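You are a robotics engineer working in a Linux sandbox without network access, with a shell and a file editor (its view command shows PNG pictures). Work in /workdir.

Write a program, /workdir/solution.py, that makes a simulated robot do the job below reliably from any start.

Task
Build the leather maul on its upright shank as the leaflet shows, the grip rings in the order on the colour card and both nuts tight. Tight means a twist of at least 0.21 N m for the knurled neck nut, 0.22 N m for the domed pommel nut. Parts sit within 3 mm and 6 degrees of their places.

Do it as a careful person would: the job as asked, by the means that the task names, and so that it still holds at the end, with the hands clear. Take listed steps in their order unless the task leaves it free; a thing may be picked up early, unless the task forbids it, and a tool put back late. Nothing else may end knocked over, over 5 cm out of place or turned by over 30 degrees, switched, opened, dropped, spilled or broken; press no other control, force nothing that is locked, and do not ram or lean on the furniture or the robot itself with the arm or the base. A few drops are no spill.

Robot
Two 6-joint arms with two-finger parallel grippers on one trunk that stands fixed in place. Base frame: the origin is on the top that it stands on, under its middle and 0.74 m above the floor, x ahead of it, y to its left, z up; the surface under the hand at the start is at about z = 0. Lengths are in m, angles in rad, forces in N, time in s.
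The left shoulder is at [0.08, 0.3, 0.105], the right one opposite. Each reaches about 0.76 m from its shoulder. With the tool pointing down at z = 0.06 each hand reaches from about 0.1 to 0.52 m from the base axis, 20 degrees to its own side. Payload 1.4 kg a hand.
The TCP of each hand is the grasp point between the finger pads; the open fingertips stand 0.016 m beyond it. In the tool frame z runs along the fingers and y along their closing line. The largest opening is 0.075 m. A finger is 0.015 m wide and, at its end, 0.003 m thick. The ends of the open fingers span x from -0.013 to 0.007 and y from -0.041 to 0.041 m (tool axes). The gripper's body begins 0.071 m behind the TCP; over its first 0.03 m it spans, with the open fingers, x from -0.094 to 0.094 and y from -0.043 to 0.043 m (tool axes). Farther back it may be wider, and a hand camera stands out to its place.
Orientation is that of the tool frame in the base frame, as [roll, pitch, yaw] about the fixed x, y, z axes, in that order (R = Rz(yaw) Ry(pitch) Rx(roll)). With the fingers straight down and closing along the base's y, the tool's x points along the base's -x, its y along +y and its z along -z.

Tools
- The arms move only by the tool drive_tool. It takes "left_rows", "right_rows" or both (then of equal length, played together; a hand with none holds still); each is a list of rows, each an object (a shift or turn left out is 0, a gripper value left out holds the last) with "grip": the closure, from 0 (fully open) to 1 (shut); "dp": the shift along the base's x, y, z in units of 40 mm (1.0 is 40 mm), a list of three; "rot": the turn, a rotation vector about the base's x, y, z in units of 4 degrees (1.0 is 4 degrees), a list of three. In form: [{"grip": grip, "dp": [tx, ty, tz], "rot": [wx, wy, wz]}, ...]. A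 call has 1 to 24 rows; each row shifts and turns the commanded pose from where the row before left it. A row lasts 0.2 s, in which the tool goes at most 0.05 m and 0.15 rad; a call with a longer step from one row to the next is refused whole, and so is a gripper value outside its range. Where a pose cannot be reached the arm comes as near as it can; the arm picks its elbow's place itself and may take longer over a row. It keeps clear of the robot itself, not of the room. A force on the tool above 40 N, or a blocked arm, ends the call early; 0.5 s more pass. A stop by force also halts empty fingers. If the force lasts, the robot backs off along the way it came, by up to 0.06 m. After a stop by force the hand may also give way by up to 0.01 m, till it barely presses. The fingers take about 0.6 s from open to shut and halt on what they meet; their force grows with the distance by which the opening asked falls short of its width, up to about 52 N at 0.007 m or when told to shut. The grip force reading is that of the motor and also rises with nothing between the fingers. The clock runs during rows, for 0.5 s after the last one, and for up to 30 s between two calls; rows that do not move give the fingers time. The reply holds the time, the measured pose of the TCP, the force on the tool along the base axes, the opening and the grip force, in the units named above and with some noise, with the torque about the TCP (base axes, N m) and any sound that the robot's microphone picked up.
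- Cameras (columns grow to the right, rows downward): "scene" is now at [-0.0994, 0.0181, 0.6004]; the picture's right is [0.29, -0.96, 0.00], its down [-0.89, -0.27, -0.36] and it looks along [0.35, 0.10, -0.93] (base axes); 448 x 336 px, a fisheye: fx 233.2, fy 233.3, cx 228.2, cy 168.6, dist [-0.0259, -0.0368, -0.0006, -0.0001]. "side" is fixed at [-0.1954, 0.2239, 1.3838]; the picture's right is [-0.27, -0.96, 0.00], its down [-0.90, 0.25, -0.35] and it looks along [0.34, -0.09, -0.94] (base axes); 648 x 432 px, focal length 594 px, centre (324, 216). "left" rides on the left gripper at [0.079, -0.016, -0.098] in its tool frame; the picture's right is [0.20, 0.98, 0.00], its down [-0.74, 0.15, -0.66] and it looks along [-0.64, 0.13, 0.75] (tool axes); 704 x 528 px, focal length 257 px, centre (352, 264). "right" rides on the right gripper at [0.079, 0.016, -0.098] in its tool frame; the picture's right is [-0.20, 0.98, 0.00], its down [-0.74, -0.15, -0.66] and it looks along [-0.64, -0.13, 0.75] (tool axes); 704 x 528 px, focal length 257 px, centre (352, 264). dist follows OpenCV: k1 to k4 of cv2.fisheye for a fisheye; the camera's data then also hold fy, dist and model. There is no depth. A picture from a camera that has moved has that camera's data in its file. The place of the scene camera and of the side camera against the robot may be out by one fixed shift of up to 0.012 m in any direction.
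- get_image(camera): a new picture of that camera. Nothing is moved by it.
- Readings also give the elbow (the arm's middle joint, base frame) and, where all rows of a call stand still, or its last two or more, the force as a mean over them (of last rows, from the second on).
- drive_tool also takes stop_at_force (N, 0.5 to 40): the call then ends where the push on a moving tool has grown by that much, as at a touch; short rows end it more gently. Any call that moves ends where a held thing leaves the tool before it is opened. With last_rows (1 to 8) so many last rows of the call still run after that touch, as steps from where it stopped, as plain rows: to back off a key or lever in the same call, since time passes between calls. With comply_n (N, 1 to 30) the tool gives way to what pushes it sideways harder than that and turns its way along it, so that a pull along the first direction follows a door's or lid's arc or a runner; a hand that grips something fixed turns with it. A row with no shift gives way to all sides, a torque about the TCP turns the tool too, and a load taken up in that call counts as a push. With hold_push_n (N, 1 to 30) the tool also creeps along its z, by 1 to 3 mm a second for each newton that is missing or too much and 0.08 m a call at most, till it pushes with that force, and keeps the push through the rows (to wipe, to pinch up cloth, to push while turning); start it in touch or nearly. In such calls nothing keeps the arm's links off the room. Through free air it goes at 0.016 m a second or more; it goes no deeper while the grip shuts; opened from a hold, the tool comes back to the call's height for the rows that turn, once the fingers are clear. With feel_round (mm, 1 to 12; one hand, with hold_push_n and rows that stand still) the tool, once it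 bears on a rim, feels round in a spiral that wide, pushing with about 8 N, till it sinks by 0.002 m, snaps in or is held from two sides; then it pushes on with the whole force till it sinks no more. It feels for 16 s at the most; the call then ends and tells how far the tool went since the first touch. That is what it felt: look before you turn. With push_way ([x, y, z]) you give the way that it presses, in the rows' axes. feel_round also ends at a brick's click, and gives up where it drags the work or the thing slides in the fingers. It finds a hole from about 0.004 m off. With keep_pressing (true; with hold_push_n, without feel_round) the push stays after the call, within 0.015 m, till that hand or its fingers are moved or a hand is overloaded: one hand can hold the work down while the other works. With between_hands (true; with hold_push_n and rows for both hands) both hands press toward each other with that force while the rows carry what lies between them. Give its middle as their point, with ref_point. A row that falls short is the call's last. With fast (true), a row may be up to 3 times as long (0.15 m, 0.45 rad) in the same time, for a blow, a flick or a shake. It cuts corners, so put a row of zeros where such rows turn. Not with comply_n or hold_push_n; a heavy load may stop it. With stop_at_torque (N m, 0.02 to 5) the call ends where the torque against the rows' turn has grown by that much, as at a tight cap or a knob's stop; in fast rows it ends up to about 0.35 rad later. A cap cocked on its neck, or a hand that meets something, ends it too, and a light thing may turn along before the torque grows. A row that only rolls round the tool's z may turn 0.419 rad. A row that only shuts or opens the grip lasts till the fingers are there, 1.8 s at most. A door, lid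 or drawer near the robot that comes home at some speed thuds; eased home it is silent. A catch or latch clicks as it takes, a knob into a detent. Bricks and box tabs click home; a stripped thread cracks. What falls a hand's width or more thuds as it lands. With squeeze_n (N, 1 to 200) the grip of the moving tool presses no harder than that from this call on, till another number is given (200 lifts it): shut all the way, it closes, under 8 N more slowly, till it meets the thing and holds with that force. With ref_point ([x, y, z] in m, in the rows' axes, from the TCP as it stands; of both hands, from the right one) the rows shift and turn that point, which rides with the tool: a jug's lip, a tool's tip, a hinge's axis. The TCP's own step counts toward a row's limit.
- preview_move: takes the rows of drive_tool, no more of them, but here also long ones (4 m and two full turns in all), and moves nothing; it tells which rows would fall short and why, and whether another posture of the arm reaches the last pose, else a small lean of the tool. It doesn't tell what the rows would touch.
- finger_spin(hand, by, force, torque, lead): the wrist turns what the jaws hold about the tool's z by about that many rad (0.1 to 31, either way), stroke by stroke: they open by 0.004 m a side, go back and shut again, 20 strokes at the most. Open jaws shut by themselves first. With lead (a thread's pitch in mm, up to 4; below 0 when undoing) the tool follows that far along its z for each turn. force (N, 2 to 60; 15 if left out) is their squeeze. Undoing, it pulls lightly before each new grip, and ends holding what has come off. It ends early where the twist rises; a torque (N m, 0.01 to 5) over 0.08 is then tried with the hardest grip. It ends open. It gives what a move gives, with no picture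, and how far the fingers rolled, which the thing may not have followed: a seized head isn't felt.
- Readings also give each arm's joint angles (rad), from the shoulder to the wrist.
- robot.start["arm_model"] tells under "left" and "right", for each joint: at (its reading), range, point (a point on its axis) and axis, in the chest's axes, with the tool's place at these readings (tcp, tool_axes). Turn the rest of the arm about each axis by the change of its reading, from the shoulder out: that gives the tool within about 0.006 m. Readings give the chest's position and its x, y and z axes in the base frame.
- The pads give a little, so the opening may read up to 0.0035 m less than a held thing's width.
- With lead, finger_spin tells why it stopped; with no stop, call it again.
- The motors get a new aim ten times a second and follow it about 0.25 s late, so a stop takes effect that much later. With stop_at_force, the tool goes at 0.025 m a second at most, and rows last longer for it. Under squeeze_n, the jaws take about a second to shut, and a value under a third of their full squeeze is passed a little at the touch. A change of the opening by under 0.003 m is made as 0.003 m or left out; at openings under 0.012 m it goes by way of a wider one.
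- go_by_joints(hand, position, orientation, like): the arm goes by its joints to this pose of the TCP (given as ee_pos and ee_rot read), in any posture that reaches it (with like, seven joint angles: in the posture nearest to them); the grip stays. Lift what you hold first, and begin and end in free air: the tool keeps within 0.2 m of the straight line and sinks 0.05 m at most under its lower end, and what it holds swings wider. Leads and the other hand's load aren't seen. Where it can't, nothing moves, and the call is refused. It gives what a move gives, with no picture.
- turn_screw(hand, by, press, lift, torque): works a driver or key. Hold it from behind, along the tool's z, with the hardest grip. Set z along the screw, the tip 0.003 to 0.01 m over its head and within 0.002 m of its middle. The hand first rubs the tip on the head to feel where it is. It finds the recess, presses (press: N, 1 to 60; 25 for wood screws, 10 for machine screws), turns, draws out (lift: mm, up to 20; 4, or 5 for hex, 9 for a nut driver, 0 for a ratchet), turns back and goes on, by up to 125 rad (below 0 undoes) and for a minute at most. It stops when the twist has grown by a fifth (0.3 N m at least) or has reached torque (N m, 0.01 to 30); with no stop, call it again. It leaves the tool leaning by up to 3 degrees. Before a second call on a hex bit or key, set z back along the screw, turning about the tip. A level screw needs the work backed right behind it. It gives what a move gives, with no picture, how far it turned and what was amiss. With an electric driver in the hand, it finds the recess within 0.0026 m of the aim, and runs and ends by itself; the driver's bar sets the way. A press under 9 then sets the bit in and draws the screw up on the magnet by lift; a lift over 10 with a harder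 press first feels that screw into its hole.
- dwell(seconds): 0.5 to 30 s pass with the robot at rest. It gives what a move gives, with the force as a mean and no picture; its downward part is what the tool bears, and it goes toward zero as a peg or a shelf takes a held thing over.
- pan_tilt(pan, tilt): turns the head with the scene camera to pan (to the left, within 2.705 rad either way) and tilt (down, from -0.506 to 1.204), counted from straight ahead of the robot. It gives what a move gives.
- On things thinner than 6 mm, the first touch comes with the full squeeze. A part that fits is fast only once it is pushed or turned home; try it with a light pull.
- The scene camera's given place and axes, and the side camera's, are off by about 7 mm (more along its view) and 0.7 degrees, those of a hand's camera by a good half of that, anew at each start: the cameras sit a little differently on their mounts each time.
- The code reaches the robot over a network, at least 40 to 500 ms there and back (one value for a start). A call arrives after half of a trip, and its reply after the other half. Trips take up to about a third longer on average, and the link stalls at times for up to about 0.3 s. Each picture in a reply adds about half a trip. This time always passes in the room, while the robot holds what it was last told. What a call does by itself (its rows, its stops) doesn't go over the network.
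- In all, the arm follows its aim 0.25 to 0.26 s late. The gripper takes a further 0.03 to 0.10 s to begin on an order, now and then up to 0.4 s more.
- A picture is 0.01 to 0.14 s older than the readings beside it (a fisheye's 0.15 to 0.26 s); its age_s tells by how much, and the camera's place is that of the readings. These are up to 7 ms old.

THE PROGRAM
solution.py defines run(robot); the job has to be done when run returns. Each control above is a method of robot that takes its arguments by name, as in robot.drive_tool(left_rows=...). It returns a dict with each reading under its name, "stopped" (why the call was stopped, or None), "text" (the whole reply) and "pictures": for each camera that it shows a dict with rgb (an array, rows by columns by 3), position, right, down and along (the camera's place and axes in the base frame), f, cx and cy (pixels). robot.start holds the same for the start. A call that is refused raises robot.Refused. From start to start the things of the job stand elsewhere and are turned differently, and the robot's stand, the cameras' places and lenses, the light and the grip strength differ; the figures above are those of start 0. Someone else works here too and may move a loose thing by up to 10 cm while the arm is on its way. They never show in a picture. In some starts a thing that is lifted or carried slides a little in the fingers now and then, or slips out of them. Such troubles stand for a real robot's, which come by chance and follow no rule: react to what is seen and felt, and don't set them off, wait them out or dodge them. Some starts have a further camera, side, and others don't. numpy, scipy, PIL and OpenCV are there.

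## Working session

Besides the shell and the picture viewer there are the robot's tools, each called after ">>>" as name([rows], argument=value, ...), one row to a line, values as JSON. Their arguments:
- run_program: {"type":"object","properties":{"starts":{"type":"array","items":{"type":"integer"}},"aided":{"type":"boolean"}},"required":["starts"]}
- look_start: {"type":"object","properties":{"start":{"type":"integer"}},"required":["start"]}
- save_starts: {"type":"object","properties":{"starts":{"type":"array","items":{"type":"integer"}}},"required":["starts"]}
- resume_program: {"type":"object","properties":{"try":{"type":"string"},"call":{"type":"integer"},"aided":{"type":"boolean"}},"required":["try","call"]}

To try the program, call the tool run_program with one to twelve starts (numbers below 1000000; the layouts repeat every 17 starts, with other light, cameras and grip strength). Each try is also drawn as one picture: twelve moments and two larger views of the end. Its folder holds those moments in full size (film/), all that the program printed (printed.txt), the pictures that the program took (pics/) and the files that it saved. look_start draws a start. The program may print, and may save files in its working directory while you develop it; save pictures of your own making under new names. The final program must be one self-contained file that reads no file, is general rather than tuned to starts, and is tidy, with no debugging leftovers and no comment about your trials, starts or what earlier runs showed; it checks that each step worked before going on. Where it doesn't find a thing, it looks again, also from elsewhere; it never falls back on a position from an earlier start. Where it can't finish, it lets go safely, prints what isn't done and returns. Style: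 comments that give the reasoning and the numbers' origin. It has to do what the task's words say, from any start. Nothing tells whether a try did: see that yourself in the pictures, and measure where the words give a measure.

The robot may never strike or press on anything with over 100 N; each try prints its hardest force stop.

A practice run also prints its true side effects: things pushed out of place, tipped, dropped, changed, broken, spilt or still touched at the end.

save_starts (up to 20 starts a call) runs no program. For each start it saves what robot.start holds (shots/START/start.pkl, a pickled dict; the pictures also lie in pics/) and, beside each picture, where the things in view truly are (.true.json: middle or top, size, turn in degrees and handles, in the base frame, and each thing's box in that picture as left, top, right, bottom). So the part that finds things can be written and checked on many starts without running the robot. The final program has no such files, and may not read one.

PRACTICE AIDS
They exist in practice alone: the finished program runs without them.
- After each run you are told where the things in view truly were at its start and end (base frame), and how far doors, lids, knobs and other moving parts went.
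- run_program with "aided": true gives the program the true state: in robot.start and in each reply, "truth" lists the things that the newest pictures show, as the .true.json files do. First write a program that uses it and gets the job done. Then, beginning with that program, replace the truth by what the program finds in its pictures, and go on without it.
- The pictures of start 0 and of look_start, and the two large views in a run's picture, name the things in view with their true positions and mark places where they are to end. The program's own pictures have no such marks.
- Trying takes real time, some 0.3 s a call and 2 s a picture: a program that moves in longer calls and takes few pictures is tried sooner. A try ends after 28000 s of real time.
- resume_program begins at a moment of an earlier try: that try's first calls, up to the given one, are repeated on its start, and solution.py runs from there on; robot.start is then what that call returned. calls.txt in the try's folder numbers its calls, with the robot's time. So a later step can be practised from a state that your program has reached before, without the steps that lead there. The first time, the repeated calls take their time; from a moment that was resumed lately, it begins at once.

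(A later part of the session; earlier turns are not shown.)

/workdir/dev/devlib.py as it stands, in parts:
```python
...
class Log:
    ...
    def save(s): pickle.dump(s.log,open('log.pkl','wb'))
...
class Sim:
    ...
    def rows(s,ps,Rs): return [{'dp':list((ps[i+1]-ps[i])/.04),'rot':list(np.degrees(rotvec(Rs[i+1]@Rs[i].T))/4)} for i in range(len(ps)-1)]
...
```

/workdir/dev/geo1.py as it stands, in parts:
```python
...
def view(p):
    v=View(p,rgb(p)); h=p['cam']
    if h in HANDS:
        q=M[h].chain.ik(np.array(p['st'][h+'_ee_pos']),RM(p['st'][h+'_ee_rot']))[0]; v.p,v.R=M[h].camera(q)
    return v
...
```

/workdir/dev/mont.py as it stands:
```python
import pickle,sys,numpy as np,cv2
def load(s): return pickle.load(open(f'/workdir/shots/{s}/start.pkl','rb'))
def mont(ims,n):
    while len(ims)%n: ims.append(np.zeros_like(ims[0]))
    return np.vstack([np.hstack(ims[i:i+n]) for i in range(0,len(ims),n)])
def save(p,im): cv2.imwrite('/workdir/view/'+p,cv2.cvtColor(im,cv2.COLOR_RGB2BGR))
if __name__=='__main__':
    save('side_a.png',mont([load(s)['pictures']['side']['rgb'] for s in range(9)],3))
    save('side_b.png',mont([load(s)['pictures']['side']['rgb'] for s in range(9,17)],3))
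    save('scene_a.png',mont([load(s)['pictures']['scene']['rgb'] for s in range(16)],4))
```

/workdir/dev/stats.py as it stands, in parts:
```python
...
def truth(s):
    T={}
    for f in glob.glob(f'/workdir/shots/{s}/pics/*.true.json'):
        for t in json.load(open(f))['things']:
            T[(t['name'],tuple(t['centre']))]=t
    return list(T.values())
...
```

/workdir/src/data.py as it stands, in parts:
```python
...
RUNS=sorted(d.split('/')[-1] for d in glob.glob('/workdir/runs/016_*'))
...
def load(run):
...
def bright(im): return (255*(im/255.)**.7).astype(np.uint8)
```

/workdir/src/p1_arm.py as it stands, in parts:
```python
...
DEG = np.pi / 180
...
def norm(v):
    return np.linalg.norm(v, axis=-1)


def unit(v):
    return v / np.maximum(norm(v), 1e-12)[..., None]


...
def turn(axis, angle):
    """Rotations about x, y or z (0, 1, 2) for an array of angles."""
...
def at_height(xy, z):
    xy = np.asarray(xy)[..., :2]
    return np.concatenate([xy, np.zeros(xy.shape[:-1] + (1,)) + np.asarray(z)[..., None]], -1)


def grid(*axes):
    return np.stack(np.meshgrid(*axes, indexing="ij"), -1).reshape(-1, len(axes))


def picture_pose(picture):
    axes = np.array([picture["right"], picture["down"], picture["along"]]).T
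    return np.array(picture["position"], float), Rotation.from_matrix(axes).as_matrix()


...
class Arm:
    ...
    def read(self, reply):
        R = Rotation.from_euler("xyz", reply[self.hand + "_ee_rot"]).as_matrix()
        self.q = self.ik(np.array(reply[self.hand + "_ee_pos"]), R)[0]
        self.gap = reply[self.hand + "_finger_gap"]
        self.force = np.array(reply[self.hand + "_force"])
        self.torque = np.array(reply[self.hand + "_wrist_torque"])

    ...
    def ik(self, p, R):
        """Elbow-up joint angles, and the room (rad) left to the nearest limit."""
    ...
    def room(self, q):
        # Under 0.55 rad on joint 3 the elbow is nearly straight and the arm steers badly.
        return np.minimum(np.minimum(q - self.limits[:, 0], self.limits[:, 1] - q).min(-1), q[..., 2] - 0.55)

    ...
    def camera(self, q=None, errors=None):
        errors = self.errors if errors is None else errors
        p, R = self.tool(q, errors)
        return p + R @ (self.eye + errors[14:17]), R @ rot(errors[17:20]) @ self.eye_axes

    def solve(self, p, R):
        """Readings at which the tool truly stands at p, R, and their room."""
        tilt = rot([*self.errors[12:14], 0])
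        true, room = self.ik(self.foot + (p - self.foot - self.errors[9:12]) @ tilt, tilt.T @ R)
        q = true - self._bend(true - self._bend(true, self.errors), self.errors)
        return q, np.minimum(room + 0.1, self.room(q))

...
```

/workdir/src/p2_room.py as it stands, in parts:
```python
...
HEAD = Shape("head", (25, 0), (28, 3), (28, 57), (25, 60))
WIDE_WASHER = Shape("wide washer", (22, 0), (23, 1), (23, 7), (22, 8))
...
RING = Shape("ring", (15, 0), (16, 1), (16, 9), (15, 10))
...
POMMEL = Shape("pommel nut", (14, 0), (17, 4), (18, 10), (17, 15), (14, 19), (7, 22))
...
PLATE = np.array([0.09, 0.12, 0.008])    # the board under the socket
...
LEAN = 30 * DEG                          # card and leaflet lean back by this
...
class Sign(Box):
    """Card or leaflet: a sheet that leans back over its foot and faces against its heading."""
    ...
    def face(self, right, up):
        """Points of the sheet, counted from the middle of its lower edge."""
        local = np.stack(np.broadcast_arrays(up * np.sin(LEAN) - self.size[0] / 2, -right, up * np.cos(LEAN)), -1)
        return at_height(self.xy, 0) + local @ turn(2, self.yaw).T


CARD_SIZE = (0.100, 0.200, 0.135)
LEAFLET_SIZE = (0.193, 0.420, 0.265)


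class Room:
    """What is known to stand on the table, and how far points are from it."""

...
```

View /workdir/view/a.png

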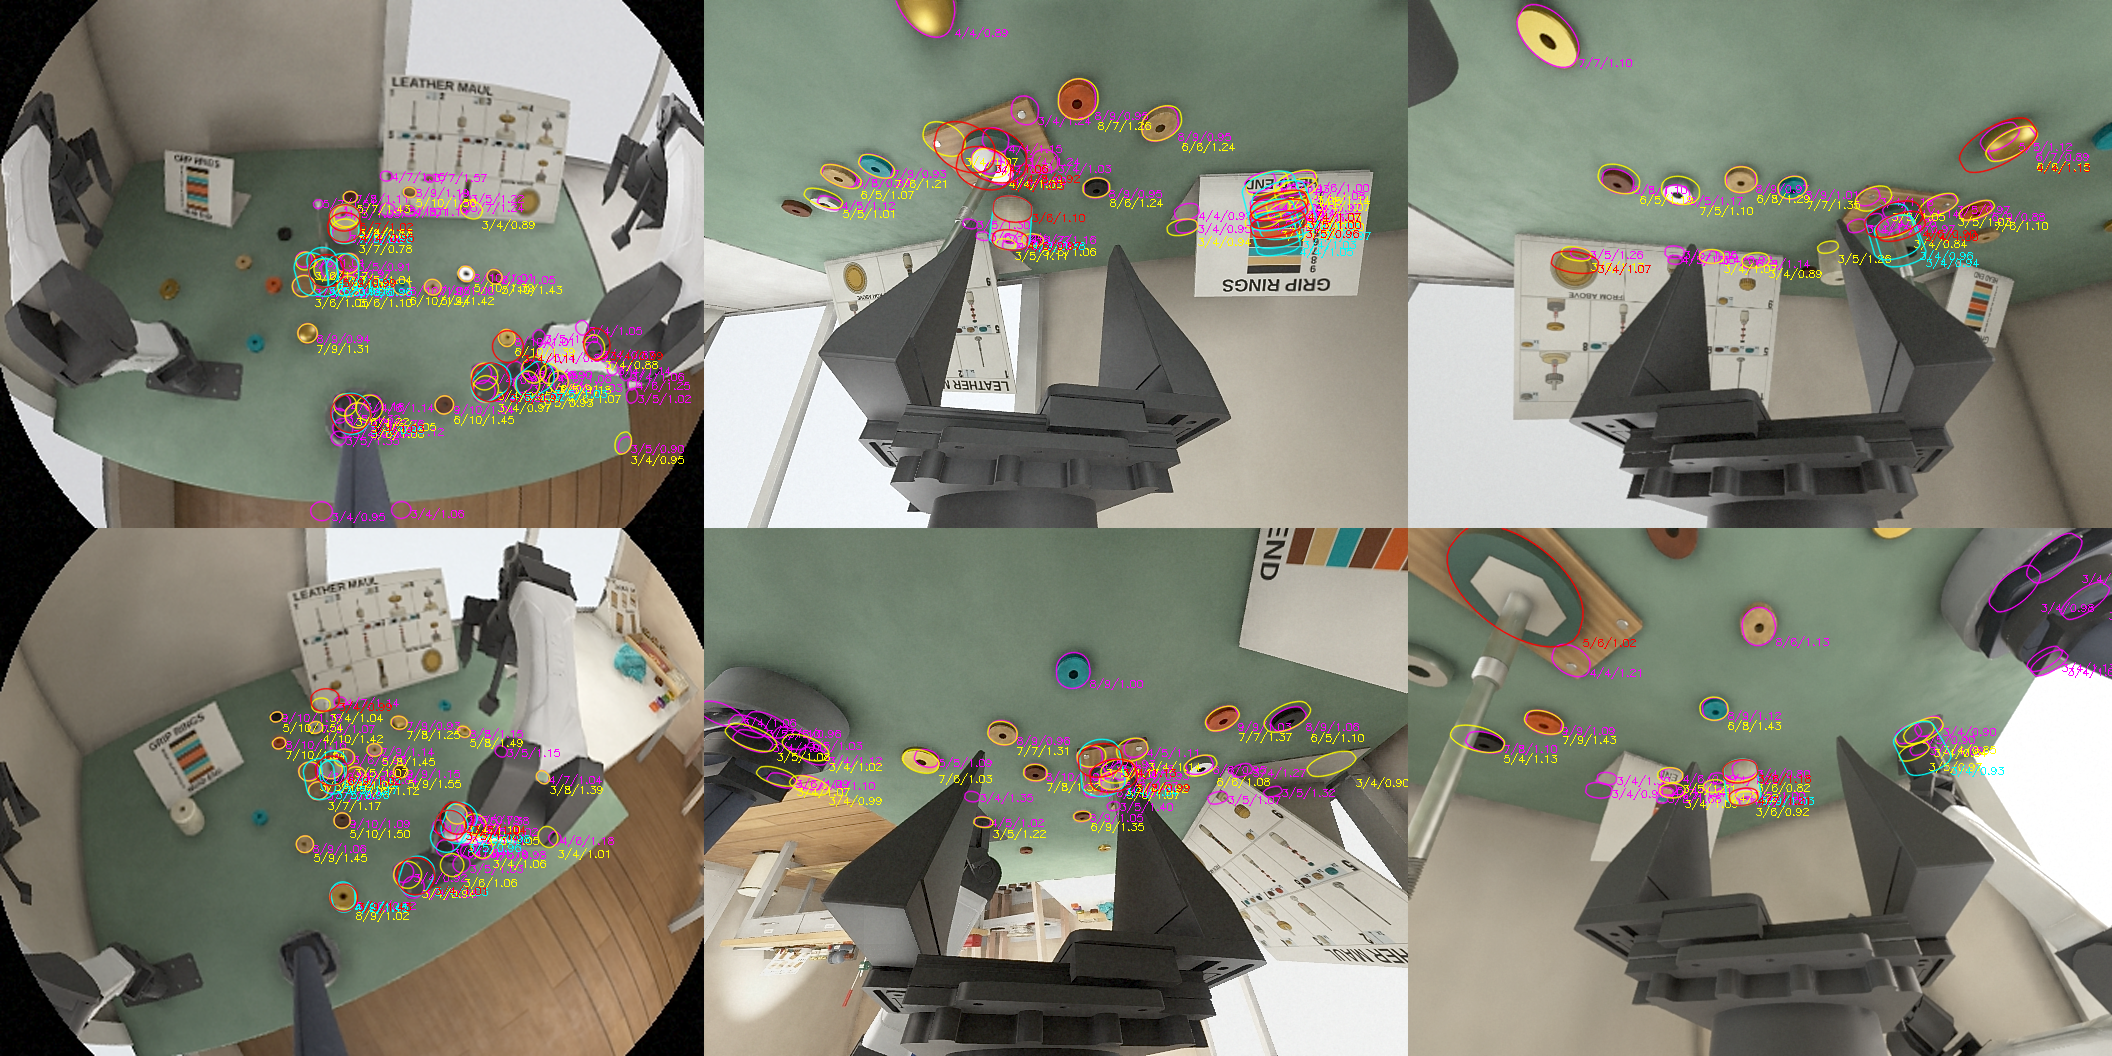

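```bash
cd /workdir/src
cat > p3_see.py <<'EOF'
from p2_room import *  # build


# ---------------------------------------------------------------------------- pictures

def contrast(a, b):
    """Difference of two tones. Brightness counts half, since shadows and glare change it too."""
    d = a - b
    return norm(d - 0.5 * d.mean(-1, keepdims=True))


def chroma(tone):
    return tone - tone.mean(-1, keepdims=True)


def sample(image, uv):
    """The image's values at an array of places. OpenCV wants them as a block of short rows."""
    count = uv.size // 2
    block = np.zeros((count // 1024 + 1, 1024, 2), np.float32)
    block.reshape(-1, 2)[:count] = uv.reshape(-1, 2)
    values = cv2.remap(image, block, None, cv2.INTER_LINEAR, borderMode=cv2.BORDER_REPLICATE)
    return values.reshape(-1, *image.shape[2:])[:count].reshape(uv.shape[:-1] + image.shape[2:])


class View:
    """A picture and the place it was taken from.

    Tones are logarithms of the pixel values, so their differences do not depend on the
    light's strength or the camera's colour cast. `table` tells how much each pixel has the
    table's colour, which is taken from this picture, starting from the guess given.
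    """

    def __init__(self, picture, arm=None, table_colour=None):
        self.tone = np.log(cv2.GaussianBlur(picture["rgb"].astype(np.float32), (0, 0), 0.7) + 8)
        self.size = np.array(self.tone.shape[1::-1])
        self.f = np.array([picture["f"], picture.get("fy", picture["f"])])
        self.centre = np.array([picture["cx"], picture["cy"]]) - 0.5
        self.fisheye = picture.get("dist")
        self.p, self.R = picture_pose(picture)
        self.arm = arm
        if arm:
            R = self.R @ arm.eye_axes.T
            self.q = arm.ik(self.p - R @ arm.eye, R)[0]
            self.p, self.R = arm.camera(self.q)
        self._find_table(table_colour)

    def _find_table(self, colour):
        colours = chroma(self.tone)
        if colour is None:
            ahead = at_height(grid(np.linspace(0.1, 0.4, 30), np.linspace(-0.25, 0.25, 50)), 0)
            colour = np.median(sample(colours, self.project(ahead)), 0)
        some = colours[::4, ::4].reshape(-1, 3)
        for width in (0.10, 0.07, 0.05):
            near = norm(some - colour) < width
            colour = np.median(some[near], 0) if near.sum() > 50 else colour
        # Glare pales the table to about half of its colour; deep shade strengthens it a little.
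        share = np.clip(colours @ colour / (colour @ colour + 1e-6), 0.55, 1.3)
        self.table = np.exp(-0.5 * (norm(colours - share[..., None] * colour) / 0.045) ** 2).astype(np.float32)
        self.table_colour = colour
        self.table_level = np.average(self.tone[::4, ::4].mean(-1), weights=self.table[::4, ::4] ** 4 + 1e-9)

    def project(self, points):
        d = (points - self.p) @ self.R
        if self.fisheye is None:
            return self.centre + self.f * d[..., :2] / np.maximum(d[..., 2:], 1e-3)
        angle = np.arctan2(norm(d[..., :2]), d[..., 2])[..., None]
        bent = angle * np.polyval([*self.fisheye[::-1], 1], np.minimum(angle, 1.1) ** 2)
        return self.centre + self.f * unit(d[..., :2]) * bent

    def shows(self, uv, border=2):
        inside = ((uv > border) & (uv < self.size - 1 - border)).all(-1)
        # A fisheye's picture is black beyond 0.92 focal lengths from its middle.
        return inside if self.fisheye is None else inside & (norm((uv - self.centre) / self.f) < 0.92)

    def outline(self, points, count=48):
        """Evenly spread places on the outline of a convex body: in space, in the picture, and
        the outward normals in the picture."""
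        uv = self.project(points)
        hull = cv2.convexHull(uv.astype(np.float32), returnPoints=False)[:, 0]
        hull = np.r_[hull, hull[0]]
        way = np.r_[0, np.cumsum(norm(np.diff(uv[hull], axis=0)))]
        stations = (np.arange(count) + 0.5) / count * way[-1]
        rim = np.stack([np.interp(stations, way, column) for column in points[hull].T], 1)
        uv = self.project(rim)
        normals = unit(np.roll(uv, -1, 0) - np.roll(uv, 1, 0))[:, ::-1] * [1, -1]
        return rim, uv, normals * np.sign(((uv - uv.mean(0)) * normals).sum())

    def edges(self, uv, normals, reach):
        """Offset (px) and strength of the best edge within reach along each normal. Edges with
        table on their outer side come first, which passes over a part's inner rim."""
        steps = np.arange(-reach - 1.5, reach + 1.6, 0.25)
        places = uv[:, None] + steps[:, None] * normals[:, None]
        profile = sample(self.tone, places)
        strength, steps = contrast(profile[:, 8:], profile[:, :-8]), steps[4:-4]
        outside = sample(self.table, places[:, 4:-4] + 3 * normals[:, None])
        peaks = strength >= np.maximum(np.roll(strength, 1, 1), np.roll(strength, -1, 1))
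        merit = np.sqrt(strength) * peaks * (0.3 + outside) * (1 - 0.3 * (steps / reach) ** 2)
        best = np.argmax(merit[:, 2:-2], 1) + 2
        before, peak, after = (strength[np.arange(len(uv)), best + k] for k in (-2, 0, 2))
        between = 0.25 * (before - after) / np.minimum(before - 2 * peak + after, -1e-6)
        return steps[best] + between.clip(-0.5, 0.5), peak

    def fit(self, shape, centre, reach=0.005):
        """Move an upright part until its outline lies on edges. Returns its centre and the share
        of the outline that found an edge."""
        centre = np.array(centre)
        for narrowing in (1, 0.5, 0.3):
            pixels = max(self.f[0] / max((centre - self.p) @ self.R[:, 2], 0.05) * reach * narrowing, 1.5)
            rim, uv, normals = self.outline(shape.points + centre)
            offsets, strength = self.edges(uv, normals, pixels)
            slopes = ((self.project(rim + 1e-4 * np.eye(3)[:, None]) - uv) * normals).sum(-1).T / 1e-4
            weight = trust = np.minimum(strength / 0.12, 1) * self.shows(uv)
            for _ in range(5):
                move = np.linalg.solve((slopes.T * weight) @ slopes + 100 * np.eye(3), (slopes.T * weight) @ offsets)
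                miss = offsets - slopes @ move
                weight = trust / (1 + (miss / (0.4 * pixels)) ** 2) ** 2
            centre += move
        return centre, np.mean(trust * np.exp(-0.5 * (miss / 0.6) ** 2))

    def round_things(self):
        """Centres of places where the outline of a part has a different tone inside and an even
        table all round outside, best first."""
        pixel, corner = 0.002, np.array([-0.15, -0.85])
        table = at_height(corner + np.stack(np.meshgrid(np.arange(520), np.arange(850)), -1) * pixel, 0)
        from_above = sample(np.dstack([self.tone, self.table]), self.project(table))
        from_above = cv2.GaussianBlur(from_above, (0, 0), 1)
        places = table[::2, :440:2]
        rays = places - self.p
        # Flatter than 22 degrees a part is too few pixels deep to be placed well.
        usable = self.shows(self.project(places)) & (norm(rays) < self.p[2] / np.sin(22 * DEG))
        around = np.linspace(0, 2 * np.pi, 12, endpoint=False)
        outward = np.c_[np.cos(around), np.sin(around)][:, None]
        found = []
        for shape in (RING, WIDE_WASHER, POMMEL, HEAD):
            rim = rays[usable][:, :2] + shape.radius * outward
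            # The outline is the top rim on the far side and the bottom rim on the near side.
            z = np.where((rim * outward).sum(-1) > 0, shape.top - (shape.radius - shape.profile[-1, 0]) / 2, 0)
            rim = self.p[:2] + rim * (self.p[2] / np.maximum(self.p[2] - z, 0.005))[..., None] - corner
            inner, outer = (sample(from_above, (rim + side * outward) / pixel) for side in (-0.005, 0.005))
            parted = np.tanh(contrast(inner[..., :3], outer[..., :3]) / 0.2) * np.sqrt(outer[..., 3])
            uneven = np.tanh(contrast(outer[..., :3], np.roll(outer[..., :3], 1, 0)) / 0.3)
            score = np.zeros(usable.shape)
            score[usable] = (parted - 0.4 * uneven).mean(0)
            score = cv2.GaussianBlur(score, (0, 0), 0.6)
            peaks = (score > 0.35) & (score == maximum_filter(score, 7))
            found += [(s, shape, at_height(place, shape.middle)) for s, place in zip(score[peaks], places[peaks])]
        return sorted(found, key=lambda item: -item[0])
EOF
cat > t1.py <<'EOF'
from data import *
ims=[]
for run,idx in ((RUNS[0],(2,4,11)),(RUNS[4],(2,5,12))):
    start,P,T=load(run); room=Room(start); A={a.hand:a for a in room.arms}; c0=View(P[2]).table_colour
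    for i in idx:
        p=P[i]; v=View(p,A.get(p['cam']),c0); t=time.time(); im=bright(p['rgb']); k=1; print(v.table_colour)
        im=(im*(1-.5*v.table[...,None])).astype(np.uint8)
        if p['cam']=='scene': k=704/448; im=cv2.resize(im,(704,528),interpolation=cv2.INTER_CUBIC)
        C=v.round_things(); t1=time.time()-t
        F=[(sh,s,*v.fit(sh,c),c) for s,sh,c in C]; print(len(C),t1,time.time()-t)
        done=[]
        for sh,s,c,g,c1 in F:
            if g<.35 or any(norm(c1-d)<.025 for d in done): continue
            done.append(c1)
            uv=(v.outline(sh.points+c)[1]+.5)*k-.5; col={RING:(255,0,255),WIDE_WASHER:(255,255,0),HEAD:(0,255,255),POMMEL:(255,0,0)}[sh]
            cv2.polylines(im,[np.int32(uv*16)],True,col,1,cv2.LINE_AA,4)
            cv2.putText(im,f"{s*10:.0f}/{g*10:.0f}/{norm(c-v.p)/norm(c1-v.p):.2f}",np.int32(uv.max(0)),0,.35,col,1)
        ims.append(im)
save('a.png',mont(ims,3))
EOF
export OMP_NUM_THREADS=1; python3 t1.py
```

```text
[-0.06  0.12 -0.06]
70 1.1043472290039062 1.237135648727417
[-0.06  0.13 -0.07]
29 0.2402629852294922 0.2860536575317383
[-0.05  0.12 -0.07]
29 0.22329401969909668 0.2709815502166748
[-0.05  0.13 -0.08]
71 0.964514970779419 1.1097393035888672
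[-0.05  0.13 -0.08]
34 0.273453950881958 0.3282797336578369
[-0.04  0.13 -0.09]
31 0.26314663887023926 0.3122901916503906
```

View /workdir/view/a.png

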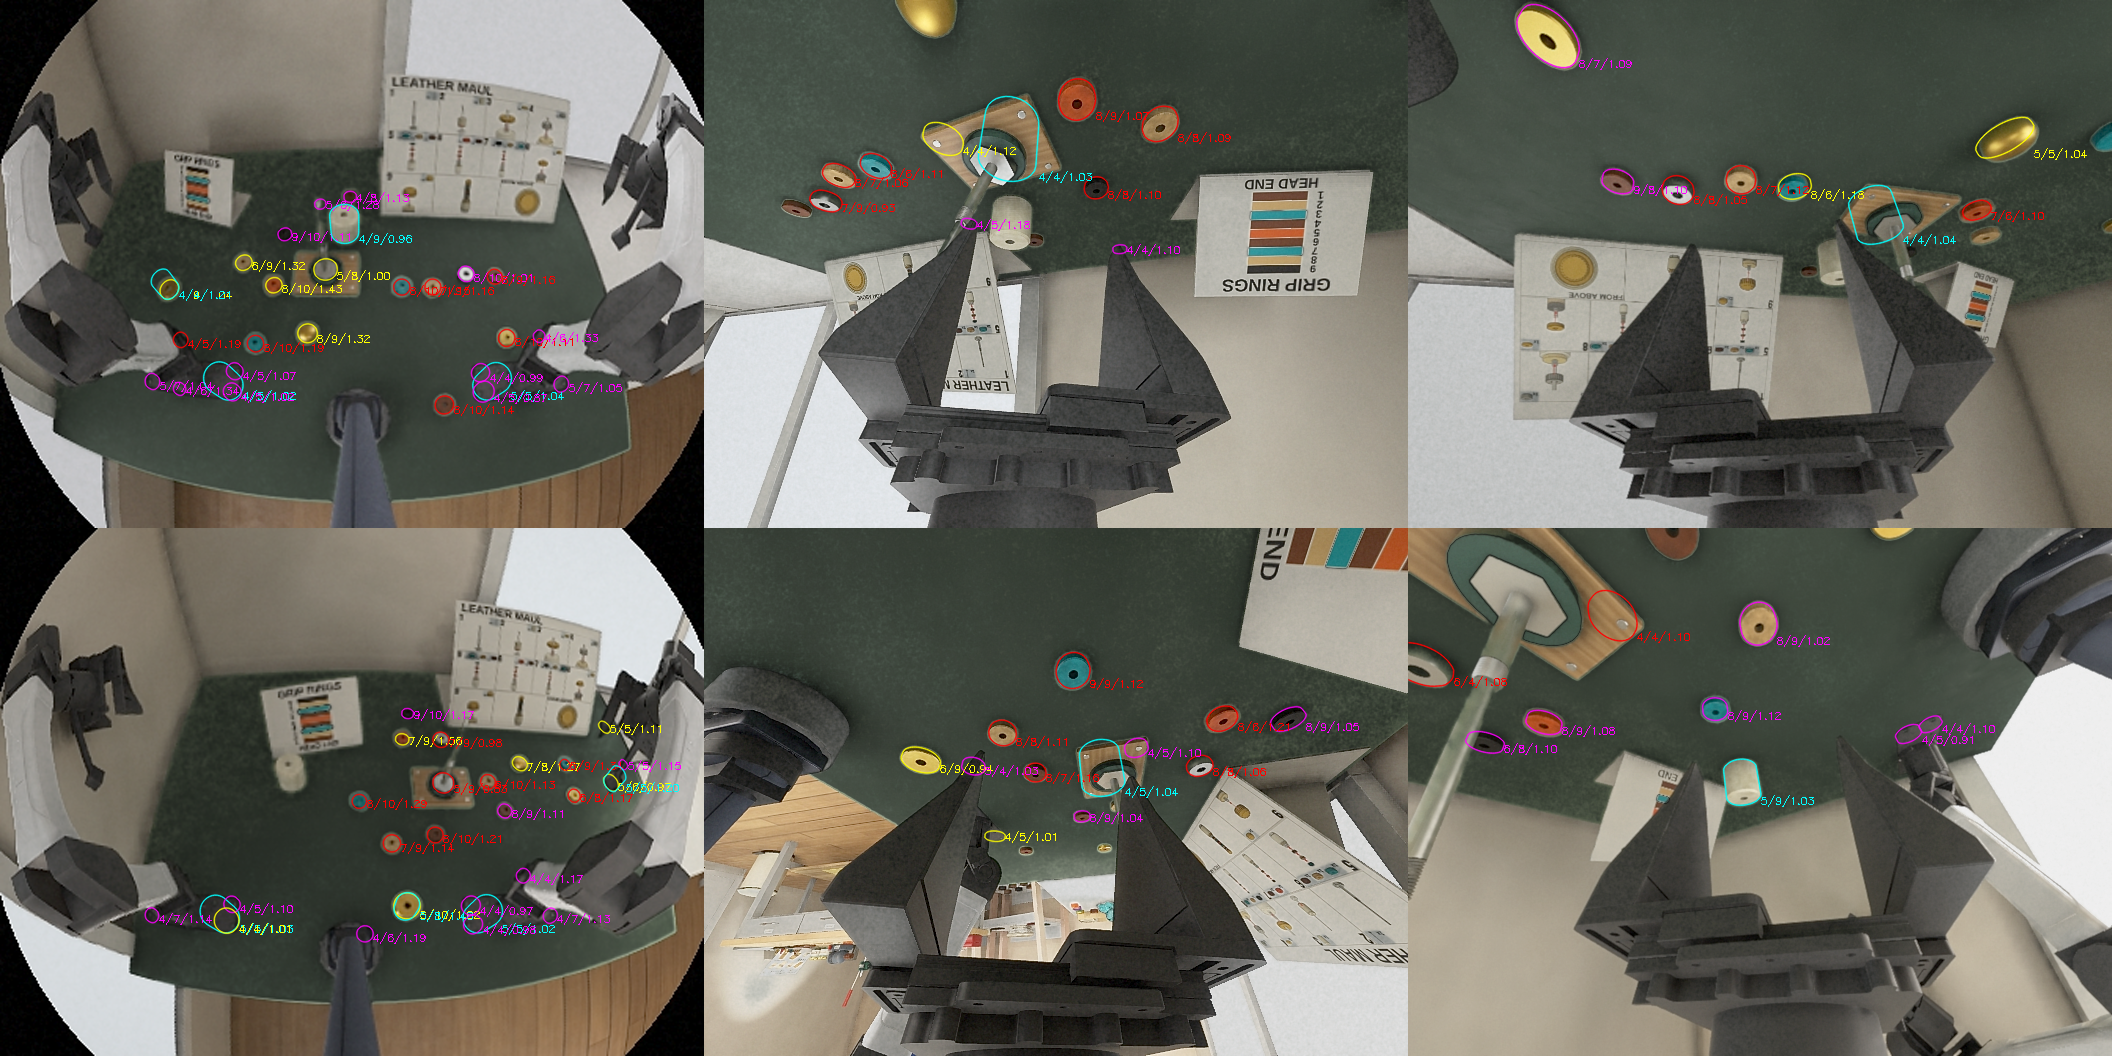

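```bash
cd /workdir/src
python3 - <<'EOF'
s=open('p3_see.py').read()
s=s.replace('''            parted = np.tanh(contrast(inner[..., :3], outer[..., :3]) / 0.2) * np.sqrt(outer[..., 3])
''','''            parted = np.tanh(contrast(inner[..., :3], outer[..., :3]) / 0.2) * np.sqrt(outer[..., 3])
            parted = np.maximum(parted, outer[..., 3] - inner[..., 3])
''')
s=s.replace('''        self.table_level = np.average(self.tone[::4, ::4].mean(-1), weights=self.table[::4, ::4] ** 4 + 1e-9)
''','''        # Paper is nearly colourless, and not much darker than the table even in shade.
        level = self.tone.mean(-1)
        level -= np.average(level, weights=self.table ** 4 + 1e-9)
        self.paper = (1 - self.table) * np.exp(-(norm(colours) / 0.16) ** 4) * np.clip(2 + 4 * level, 0, 1)
        self.paper = self.paper.astype(np.float32)
''')
s=s.replace('''        for shape in (RING, WIDE_WASHER, POMMEL, HEAD):''','''        for shape in (RING, WIDE_WASHER, HEAD):''').replace('''shape.top - (shape.radius - shape.profile[-1, 0]) / 2, 0)''','''shape.top, 0)''')
s+='''
    def colour_of(self, shape, centre):
        """Colour of a part: its chroma against the table's, and its brightness against the
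        table around it. Neither depends on the camera or the light."""
        uv = self.outline(shape.points + centre, 32)[1]
        middle = uv.mean(0)
        inside = sample(self.tone, middle + (uv - middle) * np.linspace(0.45, 0.85, 5)[:, None, None]).reshape(-1, 3)
        around = middle + (uv - middle) * np.array([1.6, 2.0])[:, None, None]
        level = np.average(sample(self.tone, around).mean(-1), weights=sample(self.table, around) + 1e-6)
        # Sheen only ever pales a colour, so the more colourful half of the pixels is the truer.
        strength = norm(chroma(inside))
        tone = np.median(inside[strength >= np.median(strength)], 0)
        return chroma(tone) - self.table_colour + tone.mean() - level

    def value(self, layer, points):
        uv = self.project(points)
        return sample(layer, uv) * self.shows(uv)


# A template is a list of groups of point pairs, in a box's own axes: a function that gives the
# worth of a pair in a view, the pairs' inner points and their outer points.

def paper_on_table(view, inner, outer):
    return view.value(view.paper, inner) * view.value(view.table, outer)


def paper_edge(view, inner, outer):
    step = contrast(sample(view.tone, view.project(inner)), sample(view.tone, view.project(outer)))
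    return view.value(view.paper, inner) * np.maximum(view.value(view.table, outer), 0.7 * np.tanh(step / 0.2))


def print_on_paper(view, inner, outer):
    return (1 - view.value(view.paper, inner)) * view.value(view.paper, outer)


def board_on_table(view, inner, outer):
    return (1 - view.value(view.table, inner)) * view.value(view.table, outer)


def sign_template(size, slack):
    sign = Sign((0, 0), 0, size)
    half, length = size[1] / 2, (size[2] - 0.002) / np.cos(LEAN)
    across, up = np.linspace(-0.85, 0.85, 6) * half, np.linspace(0.015, 0.12, 6)
    groups = [(paper_on_table, sign.face(across, 0.003 + slack), sign.face(across, 0) - [slack, 0, 0]),
              (paper_edge, sign.face(across, length - slack), sign.face(across, length + slack))]
    groups += [(paper_edge, sign.face(side * (half - slack), up), sign.face(side * (half + slack), up))
               for side in (-1, 1)]
    if size == CARD_SIZE:
        groups.append((print_on_paper, sign.face(STRIPE_MIDDLE, STRIPES), sign.face(0.07, STRIPES)))
    return groups


def plate_template(size, slack):
    groups = []
    for quarter in range(4):
        out, along = size[quarter % 2] / 2, np.linspace(-0.4, 0.4, 5) * size[1 - quarter % 2]
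        inner, outer = (at_height(grid([out + side * slack], along), size[2] / 2) for side in (-1, 1))
        groups.append((board_on_table, inner @ turn(2, quarter * np.pi / 2).T, outer @ turn(2, quarter * np.pi / 2).T))
    return groups


def best_pose(views, template, poses):
    """The x, y, yaw among `poses` that fits the template best, and how well (0 to 1). Every
    group has to fit, but one that is hidden does not rule a pose out."""
    score = np.ones(len(poses))
    for worth, inner, outer in template:
        axes, origin = np.swapaxes(turn(2, poses[:, 2]), 1, 2), at_height(poses, 0)[:, None]
        score *= 0.1 + 0.9 * np.mean([worth(v, origin + inner @ axes, origin + outer @ axes).mean(1) for v in views], 0)
        kept = np.argsort(-score)[:max(len(poses) // 4, 3000)]
        poses, score = poses[kept], score[kept]
    return poses[0], score[0] ** (1 / len(template))
'''
open('p3_see.py','w').write(s)
s=open('p2_room.py').read()
s=s.replace('''LEAFLET_SIZE = (0.193, 0.420, 0.265)
''','''LEAFLET_SIZE = (0.193, 0.420, 0.265)
# The card's nine colour stripes, from number 1 at the head end: 0.064 wide, 0.01 high.
STRIPES = 0.0305 + 0.01137 * np.arange(9)
STRIPE_MIDDLE = 0.004
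''')
open('p2_room.py','w').write(s)
EOF
cat > t2.py <<'EOF'
from data import *
import stats
from mont import load as shot
TR={}
for n in range(17):
    for t in stats.truth(n): TR[n,t['name']]=t
def test(v,n,name):
    out=[]
    for nm,tem,size,poses in (('colour card',sign_template,CARD_SIZE,grid(np.arange(.25,.76,.012),np.arange(-.7,.71,.012),np.arange(-60,61,5)*DEG)),('leaflet',sign_template,LEAFLET_SIZE,grid(np.arange(.25,.76,.012),np.arange(-.7,.71,.012),np.arange(-60,61,4)*DEG)),('maul shank',plate_template,PLATE,grid(np.arange(.12,.55,.008),np.arange(-.5,.51,.008),np.arange(-90,90,15)*DEG))):
        t=time.time(); p,s=best_pose([v],tem(size,.012 if nm!='maul shank' else .008),poses)
        p2,s2=best_pose([v],tem(size,.005),p+grid(*[np.linspace(-1,1,11)]*3)*[.015,.015,8*DEG])
        tr=TR.get((n,nm)); e=np.r_[(p2[:2]-tr['centre'][:2])*1e3,p2[2]/DEG-tr['yaw']-90] if tr else np.r_[p2[:2]*1e3,p2[2]/DEG]
        out.append(f"{nm[:4]} {s:.2f} {s2:.2f} {'e' if tr else 'at'}{np.round(e).astype(int)} {time.time()-t:.1f}s")
    print(name,' | '.join(out))
for run in RUNS:
    start,P,T=load(run); test(View(P[2]),int(run[9:])%17,run)
for n in (1,4,8,13,14,16): test(View(shot(n)['pictures']['scene']),n,f'shot{n}')
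EOF
export OMP_NUM_THREADS=1; python3 t2.py
```

```text
016_start102 colo 0.68 0.62 e[17 10  2] 0.6s | leaf 0.68 0.59 e[14 -3 -1] 0.6s | maul 0.57 0.48 at[299  89 -90] 0.3s
016_start103 colo 0.62 0.60 e[-1 -4  0] 0.5s | leaf 0.68 0.59 e[-1 -4  1] 0.6s | maul 0.53 0.40 at[283   9 -15] 0.2s
016_start106 colo 0.60 0.56 e[ 1 -6  0] 0.5s | leaf 0.64 0.55 at[601 -40   2] 0.7s | maul 0.49 0.46 e[14 31 73] 0.3s
016_start107 colo 0.67 0.64 e[-13 -19   0] 0.6s | leaf 0.72 0.65 e[-14 -13   0] 0.6s | maul 0.55 0.39 at[325  -4   8] 0.2s
016_start110 colo 0.63 0.59 e[-6 14 -1] 0.5s | leaf 0.61 0.49 at[ 586 -412    2] 0.7s | maul 0.58 0.47 e[-14  21  -2] 0.3s
016_start112 colo 0.50 0.46 e[ -4 -15   0] 0.5s | leaf 0.69 0.62 e[ -5 -10  -1] 0.6s | maul 0.57 0.40 at[333  52   8] 0.2s
016_start115 colo 0.56 0.53 at[562  83   8] 0.6s | leaf 0.59 0.53 e[-11  21   1] 0.7s | maul 0.66 0.46 e[-7 10 -8] 0.3s
016_start116 colo 0.60 0.55 e[ 9 -9  2] 0.6s | leaf 0.66 0.48 at[601 -58  -2] 0.6s | maul 0.58 0.49 e[  6 -38 -85] 0.3s
016_start118 colo 0.28 0.26 at[ 499 -685    5] 0.6s | leaf 0.27 0.29 e[-17   8   0] 0.6s | maul 0.62 0.48 e[-5  5 -6] 0.3s
shot1 colo 0.56 0.51 e[-1 14  1] 0.5s | leaf 0.64 0.58 e[-7 17  1] 0.7s | maul 0.61 0.39 at[265  28   8] 0.3s
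shot4 colo 0.35 0.32 e[-329 -882   24] 0.6s | leaf 0.35 0.30 at[ 496 -508  -58] 0.6s | maul 0.72 0.49 e[-13  -1   8] 0.2s
shot8 colo 0.63 0.60 e[-3 -1  0] 0.5s | leaf 0.45 0.38 at[ 631 -430    9] 0.7s | maul 0.55 0.44 e[  1  -4 -12] 0.2s
shot13 colo 0.69 0.62 at[592  50   7] 0.5s | leaf 0.49 0.37 e[-35  -6 -45] 0.6s | maul 0.52 0.48 e[ 14  -4 -95] 0.2s
shot14 colo 0.29 0.26 e[-342    0  -48] 0.5s | leaf 0.22 0.20 at[301 371 -65] 0.6s | maul 0.62 0.46 e[ -2 -19   8] 0.2s
shot16 colo 0.70 0.65 at[577  89  -3] 0.4s | leaf 0.46 0.38 e[ 40 230 -10] 0.6s | maul 0.51 0.42 e[ 19   3 -17] 0.2s
```

```bash
cd /workdir/src
python3 - <<'EOF'
s=open('p3_see.py').read()
s=s.replace('''    return (1 - view.value(view.table, inner)) * view.value(view.table, outer)
''','''    unlike = [norm(chroma(sample(view.tone, view.project(points))) - view.table_colour) for points in (inner, outer)]
    return np.clip((unlike[0] - unlike[1]) / 0.3, 0, 1) * view.shows(view.project(outer))
''')
open('p3_see.py','w').write(s)
EOF
export OMP_NUM_THREADS=1; python3 t2.py | sed 's/colo.*maul/ /'
python3 - <<'EOF'
from data import *
ims=[]
for r in (RUNS[8],RUNS[5]):
    start,P,T=load(r); v=View(P[2]); print(v.table_colour)
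    ims+=[P[2]['rgb'],np.uint8(np.dstack([v.paper,v.table,v.paper])*255)]
    v=View(P[4],None,v.table_colour); print(v.table_colour); ims+=[cv2.resize(x,(448,336)) for x in (P[4]['rgb'],np.uint8(np.dstack([v.paper,v.table,v.paper])*255))]
save('a.png',mont(ims,4))
EOF
```

```text
016_start102   0.88 0.79 at[293  65   0] 0.3s
016_start103   0.86 0.83 at[283   7   0] 0.3s
016_start106   0.89 0.84 e[ 9 -1  2] 0.3s
016_start107   0.89 0.84 at[325  -4   0] 0.3s
016_start110   0.87 0.79 e[-5 18  0] 0.3s
016_start112   0.92 0.83 at[336  49  -2] 0.3s
016_start115   0.85 0.78 e[-7 10  0] 0.3s
016_start116   0.89 0.79 e[  6 -14   0] 0.3s
016_start118   0.86 0.83 e[-5  5 -2] 0.3s
shot1   0.91 0.84 at[280  28   0] 0.3s
shot4   0.92 0.84 e[-10   2   0] 0.3s
shot8   0.85 0.80 e[ 1 -4  0] 0.3s
shot13   0.85 0.73 e[ 11 -27  -3] 0.3s
shot14   0.92 0.83 e[ -2 -20   2] 0.3s
shot16   0.87 0.85 e[19  3  0] 0.3s
[ 0.01  0.13 -0.15]
[ 0.02  0.12 -0.15]
[-0.02  0.11 -0.09]
[-0.01  0.11 -0.1 ]
```

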